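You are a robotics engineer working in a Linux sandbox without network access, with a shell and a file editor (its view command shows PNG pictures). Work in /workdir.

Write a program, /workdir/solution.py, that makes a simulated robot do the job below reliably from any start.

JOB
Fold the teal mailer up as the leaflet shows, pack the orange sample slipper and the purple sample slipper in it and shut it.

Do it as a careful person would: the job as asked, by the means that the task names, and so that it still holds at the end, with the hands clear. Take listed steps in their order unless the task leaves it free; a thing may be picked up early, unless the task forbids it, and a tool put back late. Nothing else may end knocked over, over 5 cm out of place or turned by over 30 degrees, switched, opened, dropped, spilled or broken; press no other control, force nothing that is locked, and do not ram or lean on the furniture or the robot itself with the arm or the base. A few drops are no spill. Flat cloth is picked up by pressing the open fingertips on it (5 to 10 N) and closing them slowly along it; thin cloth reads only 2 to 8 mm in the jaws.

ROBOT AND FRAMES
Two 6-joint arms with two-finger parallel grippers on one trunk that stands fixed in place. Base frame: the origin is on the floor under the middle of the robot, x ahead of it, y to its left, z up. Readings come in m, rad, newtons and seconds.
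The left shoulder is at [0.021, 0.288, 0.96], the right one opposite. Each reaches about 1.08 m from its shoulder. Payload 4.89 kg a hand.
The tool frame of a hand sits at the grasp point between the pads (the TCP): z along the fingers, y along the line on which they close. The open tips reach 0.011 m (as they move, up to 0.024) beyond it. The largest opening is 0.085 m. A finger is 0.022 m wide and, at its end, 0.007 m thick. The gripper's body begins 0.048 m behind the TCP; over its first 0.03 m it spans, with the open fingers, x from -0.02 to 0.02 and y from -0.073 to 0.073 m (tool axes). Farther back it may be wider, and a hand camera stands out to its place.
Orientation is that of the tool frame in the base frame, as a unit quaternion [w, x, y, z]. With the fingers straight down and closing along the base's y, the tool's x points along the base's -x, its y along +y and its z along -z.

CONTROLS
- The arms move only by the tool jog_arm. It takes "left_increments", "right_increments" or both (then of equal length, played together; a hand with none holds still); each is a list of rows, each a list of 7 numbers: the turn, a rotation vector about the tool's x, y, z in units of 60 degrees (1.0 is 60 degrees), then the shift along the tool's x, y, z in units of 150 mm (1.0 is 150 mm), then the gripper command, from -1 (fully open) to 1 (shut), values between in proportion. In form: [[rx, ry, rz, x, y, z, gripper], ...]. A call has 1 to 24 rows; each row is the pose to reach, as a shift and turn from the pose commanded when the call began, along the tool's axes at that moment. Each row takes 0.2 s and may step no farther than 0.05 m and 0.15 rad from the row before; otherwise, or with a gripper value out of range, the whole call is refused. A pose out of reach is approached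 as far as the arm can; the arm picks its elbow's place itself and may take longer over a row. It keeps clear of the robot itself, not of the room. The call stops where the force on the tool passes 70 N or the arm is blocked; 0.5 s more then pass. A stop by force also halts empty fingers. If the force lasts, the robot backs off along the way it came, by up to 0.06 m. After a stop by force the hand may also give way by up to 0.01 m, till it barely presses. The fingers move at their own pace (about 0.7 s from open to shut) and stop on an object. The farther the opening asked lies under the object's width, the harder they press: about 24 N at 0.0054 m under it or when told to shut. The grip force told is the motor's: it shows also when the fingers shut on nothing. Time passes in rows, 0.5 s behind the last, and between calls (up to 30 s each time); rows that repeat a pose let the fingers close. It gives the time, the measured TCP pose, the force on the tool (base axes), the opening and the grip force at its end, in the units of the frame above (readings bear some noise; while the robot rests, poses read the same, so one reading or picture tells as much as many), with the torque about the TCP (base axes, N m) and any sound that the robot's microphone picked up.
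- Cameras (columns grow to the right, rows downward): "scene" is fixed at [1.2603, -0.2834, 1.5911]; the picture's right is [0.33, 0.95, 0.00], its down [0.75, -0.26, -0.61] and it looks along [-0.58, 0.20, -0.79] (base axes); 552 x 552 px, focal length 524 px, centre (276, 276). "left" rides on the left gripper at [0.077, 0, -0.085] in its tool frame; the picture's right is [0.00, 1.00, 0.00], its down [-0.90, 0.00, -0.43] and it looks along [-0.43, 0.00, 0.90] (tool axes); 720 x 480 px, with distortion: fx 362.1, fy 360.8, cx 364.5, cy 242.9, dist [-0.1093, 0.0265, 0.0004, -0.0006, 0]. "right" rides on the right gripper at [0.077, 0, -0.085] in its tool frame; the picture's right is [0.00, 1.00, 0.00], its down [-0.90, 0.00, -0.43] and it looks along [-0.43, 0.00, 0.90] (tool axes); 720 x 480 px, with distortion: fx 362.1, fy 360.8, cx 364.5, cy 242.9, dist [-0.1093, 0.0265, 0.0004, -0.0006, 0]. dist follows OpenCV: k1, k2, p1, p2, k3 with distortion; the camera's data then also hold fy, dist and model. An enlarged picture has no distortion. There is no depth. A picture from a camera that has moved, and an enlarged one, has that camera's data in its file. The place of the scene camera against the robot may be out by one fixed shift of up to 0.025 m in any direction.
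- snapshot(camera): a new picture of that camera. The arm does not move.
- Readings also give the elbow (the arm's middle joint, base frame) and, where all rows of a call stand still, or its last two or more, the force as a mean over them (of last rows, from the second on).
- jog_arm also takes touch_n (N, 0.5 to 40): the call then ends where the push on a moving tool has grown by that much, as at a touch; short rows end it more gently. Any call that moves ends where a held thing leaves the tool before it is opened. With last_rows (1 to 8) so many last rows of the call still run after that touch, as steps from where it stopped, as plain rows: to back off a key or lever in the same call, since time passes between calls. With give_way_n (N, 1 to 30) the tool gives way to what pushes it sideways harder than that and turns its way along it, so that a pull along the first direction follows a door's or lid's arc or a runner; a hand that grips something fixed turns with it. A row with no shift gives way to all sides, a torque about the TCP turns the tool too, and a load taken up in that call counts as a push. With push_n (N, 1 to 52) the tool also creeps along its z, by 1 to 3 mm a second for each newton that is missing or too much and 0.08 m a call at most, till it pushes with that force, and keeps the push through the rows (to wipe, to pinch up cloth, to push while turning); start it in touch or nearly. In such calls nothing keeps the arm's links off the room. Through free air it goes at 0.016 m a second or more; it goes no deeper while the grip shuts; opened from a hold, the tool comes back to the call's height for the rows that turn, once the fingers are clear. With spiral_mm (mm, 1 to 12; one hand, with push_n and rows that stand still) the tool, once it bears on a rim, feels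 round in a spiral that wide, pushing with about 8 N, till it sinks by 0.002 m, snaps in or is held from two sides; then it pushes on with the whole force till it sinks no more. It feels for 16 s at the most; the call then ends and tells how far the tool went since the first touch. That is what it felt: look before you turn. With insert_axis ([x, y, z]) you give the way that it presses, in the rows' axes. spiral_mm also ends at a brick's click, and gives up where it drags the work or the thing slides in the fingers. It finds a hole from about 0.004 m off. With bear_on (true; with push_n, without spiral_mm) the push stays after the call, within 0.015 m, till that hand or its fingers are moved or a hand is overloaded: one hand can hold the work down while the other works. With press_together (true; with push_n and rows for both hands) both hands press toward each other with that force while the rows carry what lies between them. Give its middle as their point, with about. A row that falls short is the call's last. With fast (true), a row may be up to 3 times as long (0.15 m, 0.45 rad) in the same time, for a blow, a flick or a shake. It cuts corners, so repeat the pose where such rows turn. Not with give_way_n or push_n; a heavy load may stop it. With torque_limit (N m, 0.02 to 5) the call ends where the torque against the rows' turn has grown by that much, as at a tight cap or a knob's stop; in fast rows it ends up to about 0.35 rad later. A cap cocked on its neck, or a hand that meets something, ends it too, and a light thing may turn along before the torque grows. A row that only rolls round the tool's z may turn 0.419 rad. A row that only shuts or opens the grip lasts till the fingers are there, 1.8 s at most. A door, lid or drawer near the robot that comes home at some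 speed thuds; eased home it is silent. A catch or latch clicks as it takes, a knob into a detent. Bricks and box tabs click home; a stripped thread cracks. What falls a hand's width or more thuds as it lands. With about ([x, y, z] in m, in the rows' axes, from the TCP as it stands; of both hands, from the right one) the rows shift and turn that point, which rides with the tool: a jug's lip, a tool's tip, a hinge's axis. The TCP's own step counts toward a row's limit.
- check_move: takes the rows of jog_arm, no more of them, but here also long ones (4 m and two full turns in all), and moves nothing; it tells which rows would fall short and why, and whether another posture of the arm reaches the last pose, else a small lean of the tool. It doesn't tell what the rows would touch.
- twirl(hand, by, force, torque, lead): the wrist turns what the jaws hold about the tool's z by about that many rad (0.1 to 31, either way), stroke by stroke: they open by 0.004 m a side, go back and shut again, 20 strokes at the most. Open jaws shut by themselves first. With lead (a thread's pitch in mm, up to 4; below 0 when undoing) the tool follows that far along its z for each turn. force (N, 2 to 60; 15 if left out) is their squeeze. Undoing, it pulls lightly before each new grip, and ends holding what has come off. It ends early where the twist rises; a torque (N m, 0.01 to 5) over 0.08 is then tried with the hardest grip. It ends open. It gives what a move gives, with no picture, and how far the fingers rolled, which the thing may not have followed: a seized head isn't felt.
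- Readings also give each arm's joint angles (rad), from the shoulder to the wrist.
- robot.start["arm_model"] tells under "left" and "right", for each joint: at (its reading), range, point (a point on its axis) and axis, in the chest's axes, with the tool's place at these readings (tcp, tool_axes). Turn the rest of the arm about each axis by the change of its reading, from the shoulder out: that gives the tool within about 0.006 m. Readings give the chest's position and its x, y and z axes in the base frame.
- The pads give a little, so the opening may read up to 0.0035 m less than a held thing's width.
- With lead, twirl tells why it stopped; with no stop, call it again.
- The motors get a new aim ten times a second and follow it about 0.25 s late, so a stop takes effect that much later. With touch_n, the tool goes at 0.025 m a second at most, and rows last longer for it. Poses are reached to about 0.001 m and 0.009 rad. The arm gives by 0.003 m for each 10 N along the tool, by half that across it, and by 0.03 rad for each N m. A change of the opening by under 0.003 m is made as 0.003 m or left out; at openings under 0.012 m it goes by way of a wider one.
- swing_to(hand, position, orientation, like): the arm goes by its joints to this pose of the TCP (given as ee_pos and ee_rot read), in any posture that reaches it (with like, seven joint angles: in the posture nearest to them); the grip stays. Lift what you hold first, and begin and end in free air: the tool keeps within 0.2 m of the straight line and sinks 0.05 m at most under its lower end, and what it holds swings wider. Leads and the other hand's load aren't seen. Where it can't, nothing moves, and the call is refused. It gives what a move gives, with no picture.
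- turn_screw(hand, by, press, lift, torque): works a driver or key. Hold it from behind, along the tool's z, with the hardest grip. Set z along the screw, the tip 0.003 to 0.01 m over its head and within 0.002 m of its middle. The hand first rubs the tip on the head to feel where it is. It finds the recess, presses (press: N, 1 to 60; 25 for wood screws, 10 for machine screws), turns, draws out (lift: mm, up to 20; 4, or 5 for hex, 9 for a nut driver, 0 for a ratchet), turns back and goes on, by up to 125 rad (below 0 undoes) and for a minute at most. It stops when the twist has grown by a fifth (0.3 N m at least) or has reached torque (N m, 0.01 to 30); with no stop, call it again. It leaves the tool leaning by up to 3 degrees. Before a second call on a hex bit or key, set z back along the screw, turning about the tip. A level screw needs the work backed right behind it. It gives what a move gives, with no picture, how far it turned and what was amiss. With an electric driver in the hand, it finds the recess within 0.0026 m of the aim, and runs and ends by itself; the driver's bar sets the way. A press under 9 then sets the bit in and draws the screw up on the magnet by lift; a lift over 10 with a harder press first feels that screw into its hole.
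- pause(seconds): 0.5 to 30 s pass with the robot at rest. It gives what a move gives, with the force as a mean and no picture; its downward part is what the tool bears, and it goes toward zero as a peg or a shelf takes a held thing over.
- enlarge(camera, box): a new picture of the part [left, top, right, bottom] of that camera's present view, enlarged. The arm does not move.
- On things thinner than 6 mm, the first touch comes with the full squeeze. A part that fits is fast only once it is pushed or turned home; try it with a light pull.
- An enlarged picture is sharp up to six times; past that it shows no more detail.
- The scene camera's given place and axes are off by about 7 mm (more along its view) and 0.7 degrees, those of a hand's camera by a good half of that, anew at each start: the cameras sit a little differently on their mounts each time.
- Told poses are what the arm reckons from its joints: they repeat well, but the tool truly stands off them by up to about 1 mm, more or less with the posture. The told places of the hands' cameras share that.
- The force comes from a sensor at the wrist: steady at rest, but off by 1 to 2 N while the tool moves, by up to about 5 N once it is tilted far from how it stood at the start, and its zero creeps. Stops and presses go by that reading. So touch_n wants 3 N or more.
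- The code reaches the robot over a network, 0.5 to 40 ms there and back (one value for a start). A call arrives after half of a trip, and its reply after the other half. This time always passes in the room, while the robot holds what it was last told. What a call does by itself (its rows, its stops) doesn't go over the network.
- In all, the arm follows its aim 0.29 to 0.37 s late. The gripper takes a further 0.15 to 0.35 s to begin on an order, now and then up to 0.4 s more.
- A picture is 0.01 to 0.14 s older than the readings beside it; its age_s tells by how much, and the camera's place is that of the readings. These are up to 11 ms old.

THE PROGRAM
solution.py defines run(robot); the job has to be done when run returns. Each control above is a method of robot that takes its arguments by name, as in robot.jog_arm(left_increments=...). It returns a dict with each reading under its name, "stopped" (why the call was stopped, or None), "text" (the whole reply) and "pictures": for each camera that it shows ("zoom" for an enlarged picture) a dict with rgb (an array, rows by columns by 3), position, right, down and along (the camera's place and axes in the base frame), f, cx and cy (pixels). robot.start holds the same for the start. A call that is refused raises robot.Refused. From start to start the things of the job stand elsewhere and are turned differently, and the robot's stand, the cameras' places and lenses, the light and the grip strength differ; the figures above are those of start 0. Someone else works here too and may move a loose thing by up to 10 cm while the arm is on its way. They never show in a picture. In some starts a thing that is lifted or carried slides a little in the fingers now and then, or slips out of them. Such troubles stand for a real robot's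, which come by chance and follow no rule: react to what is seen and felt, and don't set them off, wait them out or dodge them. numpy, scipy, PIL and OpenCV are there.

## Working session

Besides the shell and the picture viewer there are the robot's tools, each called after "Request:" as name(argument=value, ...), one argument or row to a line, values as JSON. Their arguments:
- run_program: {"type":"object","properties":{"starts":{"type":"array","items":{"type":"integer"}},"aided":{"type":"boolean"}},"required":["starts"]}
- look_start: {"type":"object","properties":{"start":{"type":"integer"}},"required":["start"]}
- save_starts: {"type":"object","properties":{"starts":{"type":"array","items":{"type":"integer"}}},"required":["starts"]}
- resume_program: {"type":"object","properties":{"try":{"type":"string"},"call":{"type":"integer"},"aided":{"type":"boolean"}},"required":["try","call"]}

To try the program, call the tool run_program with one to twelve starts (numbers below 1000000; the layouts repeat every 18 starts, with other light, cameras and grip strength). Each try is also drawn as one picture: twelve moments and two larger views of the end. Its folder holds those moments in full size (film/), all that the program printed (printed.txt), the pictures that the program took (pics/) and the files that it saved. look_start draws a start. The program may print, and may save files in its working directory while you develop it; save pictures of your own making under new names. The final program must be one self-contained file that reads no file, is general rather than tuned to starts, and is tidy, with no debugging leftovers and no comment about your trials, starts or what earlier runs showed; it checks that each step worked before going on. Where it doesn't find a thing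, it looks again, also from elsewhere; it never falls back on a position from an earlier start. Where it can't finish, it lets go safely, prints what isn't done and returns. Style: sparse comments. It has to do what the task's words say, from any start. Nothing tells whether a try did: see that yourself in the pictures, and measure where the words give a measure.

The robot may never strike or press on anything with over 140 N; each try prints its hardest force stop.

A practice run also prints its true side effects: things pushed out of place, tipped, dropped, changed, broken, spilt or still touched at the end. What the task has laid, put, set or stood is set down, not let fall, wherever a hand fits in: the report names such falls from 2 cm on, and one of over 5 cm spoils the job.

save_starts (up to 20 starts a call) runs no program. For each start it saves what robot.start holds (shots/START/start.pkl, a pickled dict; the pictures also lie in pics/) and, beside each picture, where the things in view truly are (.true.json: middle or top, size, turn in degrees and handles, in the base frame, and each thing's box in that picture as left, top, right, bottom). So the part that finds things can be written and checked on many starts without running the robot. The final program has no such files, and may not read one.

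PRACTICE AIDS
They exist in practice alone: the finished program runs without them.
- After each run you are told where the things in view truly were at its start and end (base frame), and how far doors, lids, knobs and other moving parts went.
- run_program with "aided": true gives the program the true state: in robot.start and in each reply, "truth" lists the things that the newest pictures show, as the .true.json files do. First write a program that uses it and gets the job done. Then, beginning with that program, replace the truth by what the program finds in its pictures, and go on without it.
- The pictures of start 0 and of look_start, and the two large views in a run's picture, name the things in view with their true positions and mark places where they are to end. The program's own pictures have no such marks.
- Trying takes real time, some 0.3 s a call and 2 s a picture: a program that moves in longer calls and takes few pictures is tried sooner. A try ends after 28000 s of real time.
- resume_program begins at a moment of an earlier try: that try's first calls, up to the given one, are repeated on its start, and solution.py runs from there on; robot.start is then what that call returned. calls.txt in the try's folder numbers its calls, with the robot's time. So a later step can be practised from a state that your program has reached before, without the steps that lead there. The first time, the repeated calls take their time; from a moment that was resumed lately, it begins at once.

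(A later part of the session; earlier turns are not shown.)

```bash
cd /workdir && wc -l src/*.py dev/*.py && cat src/a_geometry.py
```

```text
   273 src/a_geometry.py
   206 src/b_motion.py
   166 src/c_paths.py
   151 src/d_views.py
   261 src/e_fit.py
    87 src/f_sight.py
   282 src/g_steps.py
   125 src/h_plan.py
    77 src/i_pack.py
    84 src/j_job.py
    50 dev/aided.py
    27 dev/data.py
    68 dev/devtools.py
     8 dev/dry.py
    45 dev/dry2.py
     8 dev/ed.py
     9 dev/hands.py
    14 dev/lay.py
   106 dev/lib0.py
    18 dev/mont.py
   191 dev/old_e_steps.py
    15 dev/p1.py
    43 dev/s_pack.py
    38 dev/s_probe.py
    31 dev/stance.py
   275 dev/steps.py
    11 dev/t1.py
    26 dev/t2.py
    21 dev/t3.py
    19 dev/t4.py
    11 dev/t5.py
    11 dev/t6.py
    18 dev/v1.py
    26 dev/v2.py
    17 dev/v3.py
    16 dev/vis0.py
  2834 total
"""Folds the teal mailer, packs both slippers in it and shuts it. Lengths are in mm, angles in degrees."""
import copy

import cv2
import numpy as np
from scipy.spatial.distance import cdist
from scipy.spatial.transform import Rotation

UP = np.array([0.0, 0.0, 1.0])
HANDS = ("left", "right")
OTHER = {"left": "right", "right": "left"}
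SIGN = {"left": -1, "right": 1}
SLIPPERS = ("orange", "purple")


class Trouble(Exception):
    """A step did not go as it should."""


def sin(a):
    return np.sin(np.radians(a))


def cos(a):
    return np.cos(np.radians(a))


def bearing(v):
    return np.degrees(np.arctan2(v[1], v[0]))


def wrap(a, period=360):
    return (a + period / 2) % period - period / 2


def length(v):
    return np.linalg.norm(v, axis=-1)


def unit(v):
    return v / np.maximum(length(v), 1e-9)[..., None]


def heading(a):
    return np.array([cos(a), sin(a), 0.0])


def turn(axis, a):
    return Rotation.from_rotvec(np.radians(a) * np.asarray(axis, float)).as_matrix()


def frame(origin, axes=np.eye(3)):
    T = np.eye(4)
    T[:3, :3], T[:3, 3] = axes, origin
    return T


def apply(T, points):
    return np.asarray(points, float) @ T[:3, :3].T + T[:3, 3]


def placed(x, y, z, yaw):
    return frame([x, y, z], turn(UP, yaw))


def yaw_of(T):
    return bearing(T[:, 0])


def grid(*axes):
    return np.stack(np.meshgrid(*axes, indexing="ij"), -1)


# The mailer's own frame: x along its long side, y towards the lid, z up from the table.
CARD = 3.0
HALF_X, HALF_Y = 100.5, 67.6
WALL, EAR_X, WING_X, TUCK_Y = 64.7, 97.3, 89.5, 264.0
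LID_Y = HALF_Y + WALL
SIDE, STRIP, INNER = 65.1, 6.9, 62.2


def blank():
    """Each panel of the flat blank: its parent, a point on its crease, the way it extends, its outline."""
    def band(x, y0, y1):
        return [(-x, y0), (x, y0), (x, y1), (-x, y1)]

    corner = [(61.3 + 22 * cos(a), 300 + 22 * sin(a)) for a in (0, 30, 60, 90)]
    tuck = [(83.3, TUCK_Y)] + corner
    panels = {
        "base": (None, None, None, band(HALF_X, -HALF_Y, HALF_Y)),
        "front": ("base", (0, -HALF_Y), 270, band(EAR_X, -LID_Y, -HALF_Y)),
        "back": ("base", (0, HALF_Y), 90, band(EAR_X, HALF_Y, LID_Y)),
        "lid": ("back", (0, LID_Y), 90, band(WING_X, LID_Y, TUCK_Y)),
        "tuck": ("lid", (0, TUCK_Y), 90, tuck + [(-x, y) for x, y in tuck[::-1]]),
    }
    ear = [(EAR_X, 70.5), (157, 70.5), (160.5, 74), (160.5, 114.5), (134, 128), (EAR_X, 130.5)]
    wing = [(WING_X, 135.5), (100, 137.5), (112, 146), (122, 156), (133, 171), (144, 191), (144, 237.5),
            (WING_X, 256.5)]
    a, b, c = HALF_X + SIDE, HALF_X + SIDE + STRIP, HALF_X + SIDE + STRIP + INNER
    for sx, s in ((1, "right"), (-1, "left")):
        for name, parent, crease, outline in (
                ("front ear", "front", EAR_X, [(x, -y) for x, y in ear]),
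                ("back ear", "back", EAR_X, ear),
                ("wing", "lid", WING_X, wing),
                ("wall", "base", HALF_X, [(HALF_X, -69), (a, -69), (a, 69), (HALF_X, 69)]),
                ("strip", s + " wall", a, [(a, -64.7), (b, -64.7), (b, 64.7), (a, 64.7)]),
                ("inner", s + " strip", b, [(b, -64.5), (c, -61.5), (c, 61.5), (b, 64.5)])):
            panels[f"{s} {name}"] = (parent, (sx * crease, 0), 90 - 90 * sx, [(sx * x, y) for x, y in outline])
    for name, (parent, crease, out, outline) in panels.items():
        outline = np.array(outline, float)
        if cv2.contourArea(outline.astype(np.float32), True) < 0:
            outline = outline[::-1]
        panels[name] = (parent, crease, out, outline)
    return panels


PANELS = blank()


def panel_frames(folds):
    """Where each panel of the flat blank goes when the creases stand at these angles."""
    frames = {}
    for name, (parent, crease, out, _) in PANELS.items():
        if parent is None:
            frames[name] = np.eye(4)
            continue
        R, pivot = turn(heading(out - 90), folds.get(name, 0)), np.r_[crease, CARD / 2]
        frames[name] = frames[parent] @ frame(pivot - R @ pivot, R)
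    return frames


def outside(outline, xy):
    """How far points lie outside a convex, anticlockwise outline."""
    edge = np.roll(outline, -1, 0) - outline
    normal = unit(np.c_[edge[:, 1], -edge[:, 0]])
    return (xy @ normal.T - (normal * outline).sum(1)).max(-1)


def card_distance(points, frames, skip=()):
    nearest = np.full(points.shape[:-1], np.inf)
    for name, T in frames.items():
        if name not in skip:
            p = (points - T[:3, 3]) @ T[:3, :3]
            along, across = outside(PANELS[name][3], p[..., :2]), np.abs(p[..., 2] - CARD / 2) - CARD / 2
            nearest = np.minimum(nearest, np.hypot(np.maximum(along, 0), np.maximum(across, 0)))
    return nearest


def card_outline(folds):
    """Points along the edges of all panels."""
    edges = {name: np.linspace(outline, np.roll(outline, 1, 0), 2, endpoint=False).reshape(-1, 2)
             for name, (*_, outline) in PANELS.items()}
    return np.vstack([apply(T, np.c_[edges[name], np.zeros(len(edges[name]))])
                      for name, T in panel_frames(folds).items()])


# A hand's pose is six numbers and the opening: the fingertips' middle, the lean of the hand's
# body from upright along x and y, and the bearing of its camera side.
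def pose(tip, camera, lean=0, towards=0, width=0):
    return np.r_[tip, lean * cos(towards), lean * sin(towards), camera, width]


def moved(p, shift=(0, 0, 0), width=None):
    p = np.array(p, float)
    p[..., :3] += shift
    if width is not None:
        p[..., 6] = width
    return p


def carried(T, p):
    """The same poses with the frame T, which stands level, applied to them."""
    p = np.array(p, float)
    p[..., :3] = apply(T, p[..., :3])
    p[..., 3:5] = p[..., 3:5] @ T[:2, :2].T
    p[..., 5] += yaw_of(T)
    return p


def tool_axes(p):
    p = np.asarray(p, float)
    c, s, o = cos(p[..., 5]), sin(p[..., 5]), np.zeros(p.shape[:-1])
    upright = np.stack([np.stack([c, s, o], -1), np.stack([s, -c, o], -1), np.stack([o, o, o - 1], -1)], -1)
    lean = np.radians(np.stack([-p[..., 4], p[..., 3], o], -1))
    return Rotation.from_rotvec(lean.reshape(-1, 3)).as_matrix().reshape(upright.shape) @ upright


def pose_from_axes(tip, R, width):
    up = -R[:, 2]
    lean, towards = np.degrees(np.arctan2(np.hypot(*up[:2]), up[2])), bearing(up)
    return pose(tip, bearing(turn(heading(towards + 90), -lean) @ R[:, 0]), lean, towards, width)


def finger_length(width):
    """How far the fingertips reach beyond the TCP; they swing forward as they close."""
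    return np.sqrt(57.5 ** 2 - (width / 2 - 5.7) ** 2) - 33


def tcp_of(p):
    R = tool_axes(p)
    return p[..., :3] - R[..., 2] * finger_length(p[..., 6])[..., None], R


def resample(path, step=8.0, degrees=4.0):
    path = np.asarray(path, float)
    out = [path[:1]]
    for a, b in zip(path[:-1], path[1:]):
        n = int(np.ceil(max(length(b[:3] - a[:3]) / step, length(b[3:6] - a[3:6]) / degrees, 1)))
        out.append(a + (b - a) * (np.arange(1, n + 1) / n)[:, None])
    return np.concatenate(out)


def hand_spheres(width):
    """Balls that cover a hand, in its tool frame: x, y, z, radius."""
    y, z, shut = width / 2, finger_length(width), 1 - width / 85
    knuckle = np.array([0, 62 - 7 * shut, -87 + 24 * shut, 10])
    elbow = np.array([0, y + 24, z - 51, 10])
    half = [elbow, knuckle, (elbow + knuckle) / 2, (0, 40, -80, 12)]
    for x in (-1, 1):
        half += [(7 * x, y + 3, z - 4, 4.3), (6 * x, y + 3.5, z - 11, 5.3), (4 * x, y + 6, z - 21, 8),
                 (4 * x, y + 6, z - 32, 8), (11 * x, y + 7, z - 44, 9), (11 * x, (y + 20) / 2, z / 2 - 61, 9)]
    half = np.array(half, float)
    body = [(0, 0, -96, 34), (0, 0, -122, 42), (0, 0, -150, 43), (0, 0, -178, 43), (0, 0, -208, 43),
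            (0, 0, -242, 46), (0, 0, -270, 46), (80, 0, -100, 25), (52, 0, -112, 14), (-43, 0, -91, 19),
            (-43, 0, -112, 19)]
    return np.concatenate([half, half * [1, -1, 1, 1], body])


class Arm:
    """Closed-form kinematics of one arm, elbow up."""

    def __init__(self, model, chest):
        p = np.array(model["point"]) * 1000
        across = np.array(model["axis"][1])
        self.base = chest + p[0]
        self.shoulder_side, self.elbow_side, self.wrist_side = (p[[1, 3, 5]] - p[0]) @ across
        flat = p - np.outer((p - p[0]) @ across, across)
        self.upper, self.fore = length(flat[3] - flat[1]), length(flat[4] - flat[3])
        self.link = np.array(model["axis"][5]) @ (p[6] - p[5]) * np.sign(model["axis"][0][2]) * -1
        self.hand = (np.array(model["tcp"]) * 1000 - p[5]) @ np.array(model["tool_axes"][2])
        self.load = np.zeros((0, 4))

    def solve(self, p):
        """The reach to spare, the wrist's roll and the balls that cover arm and hand at these poses."""
        p = np.atleast_2d(p)
        tcp, R = tcp_of(p)
        wrist = tcp - self.hand * R[..., 2]
        d = wrist - self.base
        a = np.arctan2(d[:, 1], d[:, 0]) - np.arcsin(np.clip(self.wrist_side / length(d[:, :2]), -1, 1))
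        ahead, across = np.c_[np.cos(a), np.sin(a), 0 * a], np.c_[-np.sin(a), np.cos(a), 0 * a]
        link = unit(np.cross(R[..., 2], across))
        corner = wrist - self.link * link
        f, h = ((corner - self.base) * ahead).sum(1), corner[:, 2] - self.base[2]
        span = np.hypot(f, h)
        rise = np.arctan2(h, f) + np.arccos(np.clip(
            (self.upper ** 2 + span ** 2 - self.fore ** 2) / (2 * self.upper * span), -1, 1))
        elbow = self.base + self.upper * (ahead * np.cos(rise)[:, None] + UP * np.sin(rise)[:, None])
        roll = np.degrees(np.arctan2((link * R[..., 1]).sum(1), -(link * R[..., 0]).sum(1)))
        shoulder, inner = across * self.shoulder_side, across * self.elbow_side
        end = corner - across * (self.wrist_side - self.elbow_side)
        links = [(self.base + shoulder * 1.1, elbow + shoulder * 1.1, 6, 62), (elbow + inner, end, 8, 52),
                 (end - shoulder * 0.1, corner, 3, 47), (corner - 15 * link, wrist, 3, 47),
                 (self.base + shoulder * 1.2, elbow + shoulder * 1.2, 2, 68)]
        balls = [np.c_[u + (v - u) * t, np.full(len(p), r)] for u, v, n, r in links for t in np.linspace(0, 1, n)]
        widths, index = np.unique(np.round(p[:, 6] / 3) * 3, return_inverse=True)
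        hand = np.array([np.vstack([hand_spheres(min(w, 85)), self.load]) for w in widths])[index]
        hand[..., :3] = tcp[:, None] + hand[..., :3] @ R.transpose(0, 2, 1)
        beside = hand[..., :3] - (self.base + shoulder * 1.1)[:, None]
        along = unit(elbow - self.base)[:, None]
        beside -= along * (beside * along).sum(-1, keepdims=True).clip(0, self.upper)
        spare = np.minimum.reduce([self.upper + self.fore - span, span - 165, length(d[:, :2]) - 228,
                                   (length(beside) - hand[..., 3]).min(1) - 104])
        return spare, roll, np.concatenate([hand, np.stack(balls, 1)], 1)
```

```bash
cd /workdir && cat src/b_motion.py src/c_paths.py
```

```text
from a_geometry import *


SLIPPER_HALF = np.array([69.5, 27.5])
LEAFLET_WIDTH, LEAFLET_HEIGHT, LEAFLET_SLOPE = 420.0, 265.0, 62.0
TABLE_WIDTH = 770.0


def slipper_gap(T, points):
    p = np.abs((points - T[:3, 3]) @ T[:3, :3] - [0, 0, 21]) - [*SLIPPER_HALF - 12, 9]
    return length(p.clip(0)) - 12


def gap_between(balls, others):
    balls, others = balls.reshape(-1, 4), others.reshape(-1, 4)
    return (cdist(balls[:, :3], others[:, :3]) - others[:, 3] - balls[:, 3:]).min()


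class World:
    """What is known of the table and the things on it. The leaflet's frame lies under its front edge."""

    def __init__(self):
        self.box, self.folds = np.eye(4), dict.fromkeys(PANELS, 0.0)
        self.leaflet, self.corner, self.slippers = None, None, {}

    @property
    def table(self):
        return self.box[2, 3]

    def room_distance(self, points):
        p = apply(np.linalg.inv(self.leaflet), points)
        face = p[..., 2] * cos(LEAFLET_SLOPE) - p[..., 1] * sin(LEAFLET_SLOPE)
        leaflet = np.hypot(np.maximum(np.maximum(face, p[..., 2] - LEAFLET_HEIGHT), -p[..., 1]).clip(0),
                           (np.abs(p[..., 0]) - LEAFLET_WIDTH / 2).clip(0))
        wall = TABLE_WIDTH + 20 - apply(np.linalg.inv(self.corner), points)[..., 1]
        beam = np.hypot((points[..., 0] - 180).clip(0), (points[..., 2] - 810).clip(0))
        post = length(points[..., :2] - [20, 0]) - 35
        return np.minimum.reduce([leaflet, wall, beam, post])

    def slipper_distance(self, points, skip=()):
        return np.minimum.reduce([np.full(points.shape[:-1], 1e3)] + [
            slipper_gap(T, points) for name, T in self.slippers.items() if name not in skip])

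    def things_distance(self, points, folds=None, skip=()):
        nearest = np.minimum(points[..., 2] - self.table, self.slipper_distance(points, skip))
        local = apply(np.linalg.inv(self.box), points)
        near = length(local - [0, 40, 0]) < 400
        if "box" not in skip:
            nearest[near] = np.minimum(nearest[near], card_distance(local[near], panel_frames(folds or self.folds), skip))
        return nearest

    def support(self, points):
        """How far points lie inside the table's free edges."""
        return apply(np.linalg.inv(self.corner), points)[..., :2].min(-1)


class Motion:
    """Moves the hands. Poses are given in the base frame."""

    def __init__(self, robot):
        self.robot, self.reading, self.world = robot, robot.start, World()
        chest = np.array(robot.start["chest position"]) * 1000
        self.arms = {h: Arm(robot.start["arm_model"][h], chest) for h in HANDS}
        self.aim = {h: self.measured(h) for h in HANDS}
        self.random = np.random.default_rng(0)

    def call(self, name, **arguments):
        reply = getattr(self.robot, name)(**arguments)
        if "left_ee_pos" in reply:
            self.reading = reply
        return reply

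    def tool(self, h):
        w, x, y, z = self.reading[h + "_ee_rot"]
        return frame(np.array(self.reading[h + "_ee_pos"]) * 1000, Rotation.from_quat([x, y, z, w]).as_matrix())

    def width(self, h):
        return float(np.clip(self.reading[h + "_width"] * 1000, 0, 85))

    def measured(self, h):
        T, width = self.tool(h), self.width(h)
        return pose_from_axes(T[:3, 3] + T[:3, 2] * finger_length(width), T[:3, :3], width)

    def force(self, h):
        return np.array(self.reading.get(h + "_mean force", self.reading[h + "_ft_force"]))

    def rows(self, paths, step, degrees):
        """Cuts the hands' paths, which have as many poses each, into rows of like timing."""
        full = {}
        for h, path in paths.items():
            full[h] = np.vstack([self.aim[h], path])
            full[h][:, 5] = np.unwrap(full[h][:, 5], period=360)
        counts = 1
        for path in full.values():
            shift, turned = np.diff(tcp_of(path)[0], axis=0), np.diff(path[:, 3:6], axis=0)
            angle = length(turned[:, :2]) + np.abs(turned[:, 2])
            counts = np.maximum(counts, np.ceil(np.maximum(length(shift) / step, angle / degrees) - 1e-6))
        return {h: np.concatenate([a + (b - a) * (np.arange(1, n + 1) / n)[:, None]
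                                   for a, b, n in zip(path[:-1], path[1:], counts)]) for h, path in full.items()}

    def play(self, paths, step=40, degrees=7.5, rest=0, loose=False):
        """Runs the paths. With loose, card that slides out from between the fingers is no reason to stop."""
        rows = {h: np.vstack([r] + [r[-1]] * rest) for h, r in self.rows(paths, step, degrees).items()}
        for first in range(0, len(rows[next(iter(rows))]), 24):
            increments = {}
            for h in rows:
                part = rows[h][first:first + 24]
                (tcp, R), (tcp0, R0) = tcp_of(part), tcp_of(self.aim[h])
                increments[h + "_increments"] = np.c_[
                    Rotation.from_matrix(R0.T @ R).as_rotvec() / (np.pi / 3), (tcp - tcp0) @ R0 / 150,
                    np.clip(1 - 2 * part[:, 6] / 85, -1, 1)].tolist()
                self.aim[h] = part[-1]
            reply = self.call("jog_arm", **increments)
            if reply["stopped"] or "out of reach" in reply["text"]:
                wanted = dict(self.aim)
                for h in HANDS:
                    self.adopt(h)
                if loose and "left the tool" in str(reply["stopped"]):
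                    return self.play({h: rows[h][-1:] if h in rows else wanted[h][None] for h in HANDS}, step, degrees, rest)
                raise Trouble(f"a move was stopped ({reply['stopped'] or 'out of reach'})")

    def adopt(self, h):
        """Takes the place where the hand stands for the one that it was sent to."""
        p, width = self.measured(h), self.aim[h][6]
        self.aim[h] = moved(p, tool_axes(p)[:, 2] * (finger_length(width) - finger_length(p[6])), width)

    def go(self, h, *path, **options):
        self.play({h: np.vstack(path)}, **options)

    def shift(self, h, by=(0, 0, 0), width=None, **options):
        self.go(h, moved(self.aim[h], by, width), **options)

    def clearance(self, h, path, other=None, folds=None, skip=(), blunt=False):
        """For each pose: the least room left round the arm, in mm; negative if it cannot be taken."""
        spare, roll, balls = self.arms[h].solve(path)
        centres, radii = balls[..., :3], balls[..., 3]
        theirs = self.arms[OTHER[h]].solve(self.aim[OTHER[h]] if other is None else other)[2][0]
        arms = (cdist(centres.reshape(-1, 3), theirs[:, :3]) - theirs[:, 3]).min(1).reshape(radii.shape)
        room = self.world.room_distance(centres) - radii
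        things = self.world.things_distance(centres, folds, skip) - radii
        if blunt:
            things[radii < 8.5] += 15
        return np.minimum.reduce([room.min(1) - 10, things.min(1), (arms - radii).min(1) - 10, spare,
                                  (171 - np.abs(roll)) * 3])

    def ease(self, h, path, skip=()):
        """Like clearance, but without regard to the mailer and the other arm."""
        spare, roll, balls = self.arms[h].solve(path)
        centres = balls[..., :3]
        room = np.minimum(self.world.room_distance(centres) - 15, self.world.slipper_distance(centres, skip))
        return np.minimum.reduce([(room - balls[..., 3]).min(1), spare - 8, (166 - np.abs(roll)) * 3])

    def route(self, h, goal, skip=(), margin=22):
        """Finds a way through free air: back out, cross over at some height, and go in."""
        start = self.aim[h]
        ends = self.clearance(h, np.vstack([start, goal]), skip=skip)
        if ends[1] < -6:
            raise Trouble(f"the {h} hand has no room at its goal")

        def legs(p, height, along_tool, out):
            way = -tool_axes(p)[:, 2] if along_tool else UP
            rise = max(self.world.table + height - p[2], 0)
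            first = moved(p, way * min(rise / way[2], out))
            return [first, moved(first, UP * max(self.world.table + height - first[2], 0))]

        def candidates():
            for height in (0, 45, 100, 160, 230, 300):
                for a, b in ((0, 0), (1, 1), (0, 1), (1, 0))[:4 if height else 1]:
                    yield legs(start, height, a, 90), legs(goal, height, b, 90), None
            for _ in range(150):
                height, a, b = self.random.uniform(20, 330), *self.random.integers(0, 2, 2)
                first, last = (legs(p, height, k, self.random.uniform(20, 150)) for p, k in ((start, a), (goal, b)))
                for leg in (first, last):
                    leg[1] = moved(leg[1], np.r_[self.random.normal(0, 50, 2), 0])
                yield first, last, np.r_[self.random.normal(0, 80, 2), self.random.uniform(0, 60)]

        best, near = (-np.inf, None), wrap(goal[5] - start[5])
        for first, last, detour in candidates():
            for turned in (near, near - 360 * np.sign(near)):
                tail = np.vstack([last[::-1], goal])
                tail[:, 5] = start[5] + turned
                middle = (first[1] + tail[0]) / 2
                if detour is not None:
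                    middle = moved(middle, detour) * [1, 1, 1, 0.3, 0.3, 1, 1]
                way = np.vstack([start, *first, middle, tail])
                dense = resample(way, 12, 6)
                if np.abs(self.arms[h].solve(dense)[1]).max() > 174:
                    continue
                gone = np.r_[0, np.cumsum(length(np.diff(dense[:, :6], axis=0)))]
                need = np.minimum(margin, np.minimum(ends[0] + 0.15 * gone, ends[1] + 0.15 * (gone[-1] - gone)) - 3)
                score = (self.clearance(h, dense, skip=skip) - need).min()
                if score > best[0]:
                    best = score, way
                break
            if best[0] >= 0:
                break
        if best[0] < -margin / 2:
            raise Trouble(f"no free way for the {h} hand")
        way = best[1]
        return resample(way[np.r_[True, length(np.diff(way, axis=0)) > 1e-6]], 1e9, 90)

    def travel(self, h, goal, skip=()):
        self.go(h, self.route(h, goal, skip))
        if length(tcp_of(self.measured(h))[0] - tcp_of(self.aim[h])[0]) > 3:
            self.adopt(h)
            self.go(h, goal, step=10)
from b_motion import *


# The hands' paths, in the mailer's frame, for its right side; the left side's are their mirror images.
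def mirrored(path, sx):
    path = np.array(path, float)
    if sx < 0:
        path[..., [0, 3]] *= -1
        path[..., 5] = 180 - path[..., 5]
    return path


def tip_radius(p, way):
    """How far the shut fingertips stand out from their middle in this direction."""
    R = tool_axes(p)
    return 11 * abs(way @ R[:, 0]) + 4.5 * abs(way @ R[:, 1])


def against(point, way, p):
    """The pose p, moved so that its fingertips touch a face at this point from the side that way points to."""
    return moved(p, point + way * tip_radius(p, way) - p[:3])


class Edge:
    """A flap's free edge, where a finger can take it along by friction. It may be slanted to the crease."""

    def __init__(self, panel, crease, out, reach, slant=0):
        self.panel, self.pivot, self.reach, self.slant = panel, np.r_[crease, 0.0], reach, slant
        self.out, self.normal = heading(out), heading(out + slant)

    def state(self, folds):
        """The edge's angle over the table and its distance, seen from the crease."""
        middle = self.pivot + UP * CARD / 2
        d = apply(panel_frames(folds)[self.panel], middle + self.out * self.reach) - middle
        return bearing([d @ self.out, d[2]]), np.hypot(d @ self.out, d[2])

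    def finger(self, angle, reach=None):
        reach = self.reach if reach is None else reach
        tip = self.pivot + reach * (self.out * cos(angle) + UP * sin(angle)) + self.normal * (11 + 1.5 * sin(angle))
        return pose(tip, bearing(self.normal), 0.6 * self.slant * min(angle / 45, 1), bearing(self.out) + 90)

    def path(self, top):
        return np.array([self.finger(0, self.reach + 9)] + [self.finger(a) for a in np.linspace(0, top, 4)])


def front_edge(sx):
    return Edge("front", (sx * 25, -HALF_Y), 270, WALL)


def back_edge(sx):
    return Edge(HANDS[sx > 0] + " wing", (sx * 124, HALF_Y), 90, 244.5 - HALF_Y, -sx * 19)


def side_edge(sx):
    return Edge(HANDS[sx > 0] + " inner", (sx * HALF_X, -12), 90 - 90 * sx, SIDE + STRIP + INNER)


def sweep_path(crease, out, reaches, laps, angles, leans, camera=None):
    """Pushes a flap over from behind, with the fingers lapping its free edge."""
    o, path = heading(out), []
    for a, lean, reach, lap in np.broadcast(angles, leans, reaches, laps):
        along, behind = o * cos(a) + UP * sin(a), o * sin(a) - UP * cos(a)
        touch = reach * along - lap * (o * sin(lean) + UP * cos(lean) if a < 90 - lean else along)
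        tip = np.r_[crease, CARD / 2] + CARD / 2 * behind + touch + 11 * (o * cos(lean) - UP * sin(lean))
        path.append(pose(tip, out if camera is None else camera, lean, out))


def front_path(angles):
    return sweep_path((30, -HALF_Y), 270, WALL, np.interp(angles, [10, 25], [6, 13]), angles,
                      np.interp(angles, [65, 125], [14, 10]))


def back_path(angles):
    """Pushes the lid up by its end, then slides down it to fold the back wall itself."""
    return sweep_path((15, HALF_Y), 90, np.interp(angles, [110, 135], [254.4, 70]), 20, angles,
                      np.interp(angles, [60, 110], [0, 15]))


def upright_path():
    return sweep_path((50, HALF_Y), 90, 254.4, 20, np.arange(60, 98, 6.0), 0, 270)


def ear_path(sy):
    """Swings an ear in and on flat against its wall. Behind the lid the hand leans round the wing."""
    stance = np.array([(-68, 20, 25, 335), (-51, 20, 25, 335), (-17, 26, 10, 340), (0, 31, 0, 335),
                       (34, 30, -19, 330), (68, 20, -20, 330), (119, 6, -15, 310), (172, 5, -25, 310)]
                      if sy > 0 else [(-68, 5, -3, 270), (0, 7, -3, 270), (90, 10, -6, 270), (172, 5, 8, 270)])
    path = []
    for e in np.linspace(-68, 172, 20):
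        along, behind = heading(-sy * e), heading(sy * (90 - e))
        point = [EAR_X, sy * HALF_Y, 23] + along * np.interp(e, [0, 60], [50, 45]) + behind * CARD / 2
        hand = [np.interp(e, stance[:, 0], column) for column in stance.T[1:]]
        path.append(against(point, behind, np.r_[0, 0, 0, hand, 0]))


def roll_path():
    """One open hand raises the side wall and rolls it over; the outer finger keeps the wall upright."""
    def inner_finger(x, z, width=56, lean=0):
        return pose([x + width / 2 * cos(lean), 0, z - width / 2 * sin(lean)], 270, lean, 0, width)

    path = [inner_finger(HALF_X + 12 + 134 * cos(a), 134 * sin(a) - 18.5) for a in np.arange(25, 91, 8.0)]
    path += [inner_finger(100 - 48 * cos(a) + 6 * sin(a), 70 + 48 * sin(a), width, lean) for a, width, lean in (
        (75, 62, 6), (60, 70, 14), (45, 78, 24), (33, 78, 33), (24, 59, 35), (12, 57, 28), (0, 56, 20))]
    path += [inner_finger(*p) for p in ((50, 60, 56, 12), (52, 46, 54, 4), (56, 32, 50), (61, 15, 45))]


def wing_path():
    """Swings a wing in and on flat against the lid, pushing near the lid's crease so that the lid hardly gives."""
    stance = np.array([(-25, 5, 15, 260, 0), (0, 10, 20, 260, 0), (20, 15, 15, 255, 9), (40, 20, 10, 245, 8),
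                       (70, 30, 0, 235, 3), (100, 33, -14, 235, 0), (130, 28, -20, 255, -5), (155, 20, -18, 260, -8),
                       (174, 15, -20, 260, -13)])
    path = []
    for w in np.linspace(-25, 174, 20):
        *hand, lid = [np.interp(w, stance[:, 0], column) for column in stance.T[1:]]
        T = panel_frames({"back": 90, "lid": lid, "right wing": w})["right wing"]
        path.append(against(apply(T, [WING_X + 33, LID_Y + 37, 0]), -T[:3, 2], np.r_[0, 0, 0, hand, 0]))


def tuck_path(lid):
    """Buckles the tuck flap forward by pressing on its edge, then pushes it on by its face."""
    path = []
    for lid, tuck, squeeze in ((lid, 0, -8), (lid, 0, 3), (lid + 5, 5, 4), (6, 12, 5), (8, 25, 4), (10, 45, 2),
                               (12, 65, 1), (14, 77, 0), (20, 86, 0), (27, 95, 0), (33, 104, 0), (38, 110, 0)):
        T = panel_frames({"back": 90, "lid": lid, "tuck": tuck})["tuck"]
        p = pose([0, 0, 0], 270)
        path.append(moved(p, apply(T, [0, 322, 0]) + [0, 3, -squeeze] if lid + tuck < 90 else
                          apply(T, [0, 308, 0]) - [0, 11, 0]))


def shutting_path(camera):
    """With one finger on the lid and one on the tuck flap, leads the flap in behind the front wall."""
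    path, width, lean = [], 42, 30
    for lid, tuck in ((12, 45), (18, 55), (24, 68), (30, 82), (40, 96), (50, 108), (58, 114), (64, 114), (68, 113),
                      (72, 110)):
        T = panel_frames({"back": 90, "lid": lid, "tuck": tuck})["tuck"]
        reach = min(width * cos(lid - lean) / sin(tuck) - 1.5, 40)
        front = apply(T, [0, TUCK_Y + reach, 0])
        path.append(pose(front + width / 2 * np.array([0, cos(lean), sin(lean)]), camera, lean, 270, width))
    for lid, width, lean in ((73, 60, 22), (76, 75, 10), (82, 80, 0), (90, 80, 0)):
        rear = apply(panel_frames({"back": 90, "lid": lid})["lid"], [0, TUCK_Y - 33, 0])
        path.append(pose(rear - width / 2 * np.array([0, cos(lean), sin(lean)]), camera, lean, 270, width))


WALL_TOP = pose([-35, -HALF_Y, 67.7], 270, 20, 180)
BACKSTOP = pose([-8, 75.2, 35], 180, 42, 115)
LID_TOP = pose([0, -55, 68], 270)


def slipper_grips():
    """Ways to take a slipper, in its own frame with x towards the toe, and how much speaks against each."""
    grips = []
    for lean in range(-60, 61, 10):
        for twist in (0, -20, 20):
            cost = abs(lean) / 10 + abs(twist) / 4
            for camera in (90, 270):
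                strap = np.r_[0, 0, 18 + 9 * abs(sin(lean)), 8, lean, camera, 76 if twist else 64]
                grips.append(np.r_[carried(placed(29, 0, 0, twist), strap), cost])
                sole = np.r_[0, 0, 3 + 11 * abs(sin(lean)), lean, 0, camera - 90, 82]
                grips += [np.r_[carried(placed(x, 0, 0, twist), sole), cost + 3 + abs(x) / 25] for x in (-48, -15, 48)]
    return np.array(grips)[:, :7], np.array(grips)[:, 7]
```

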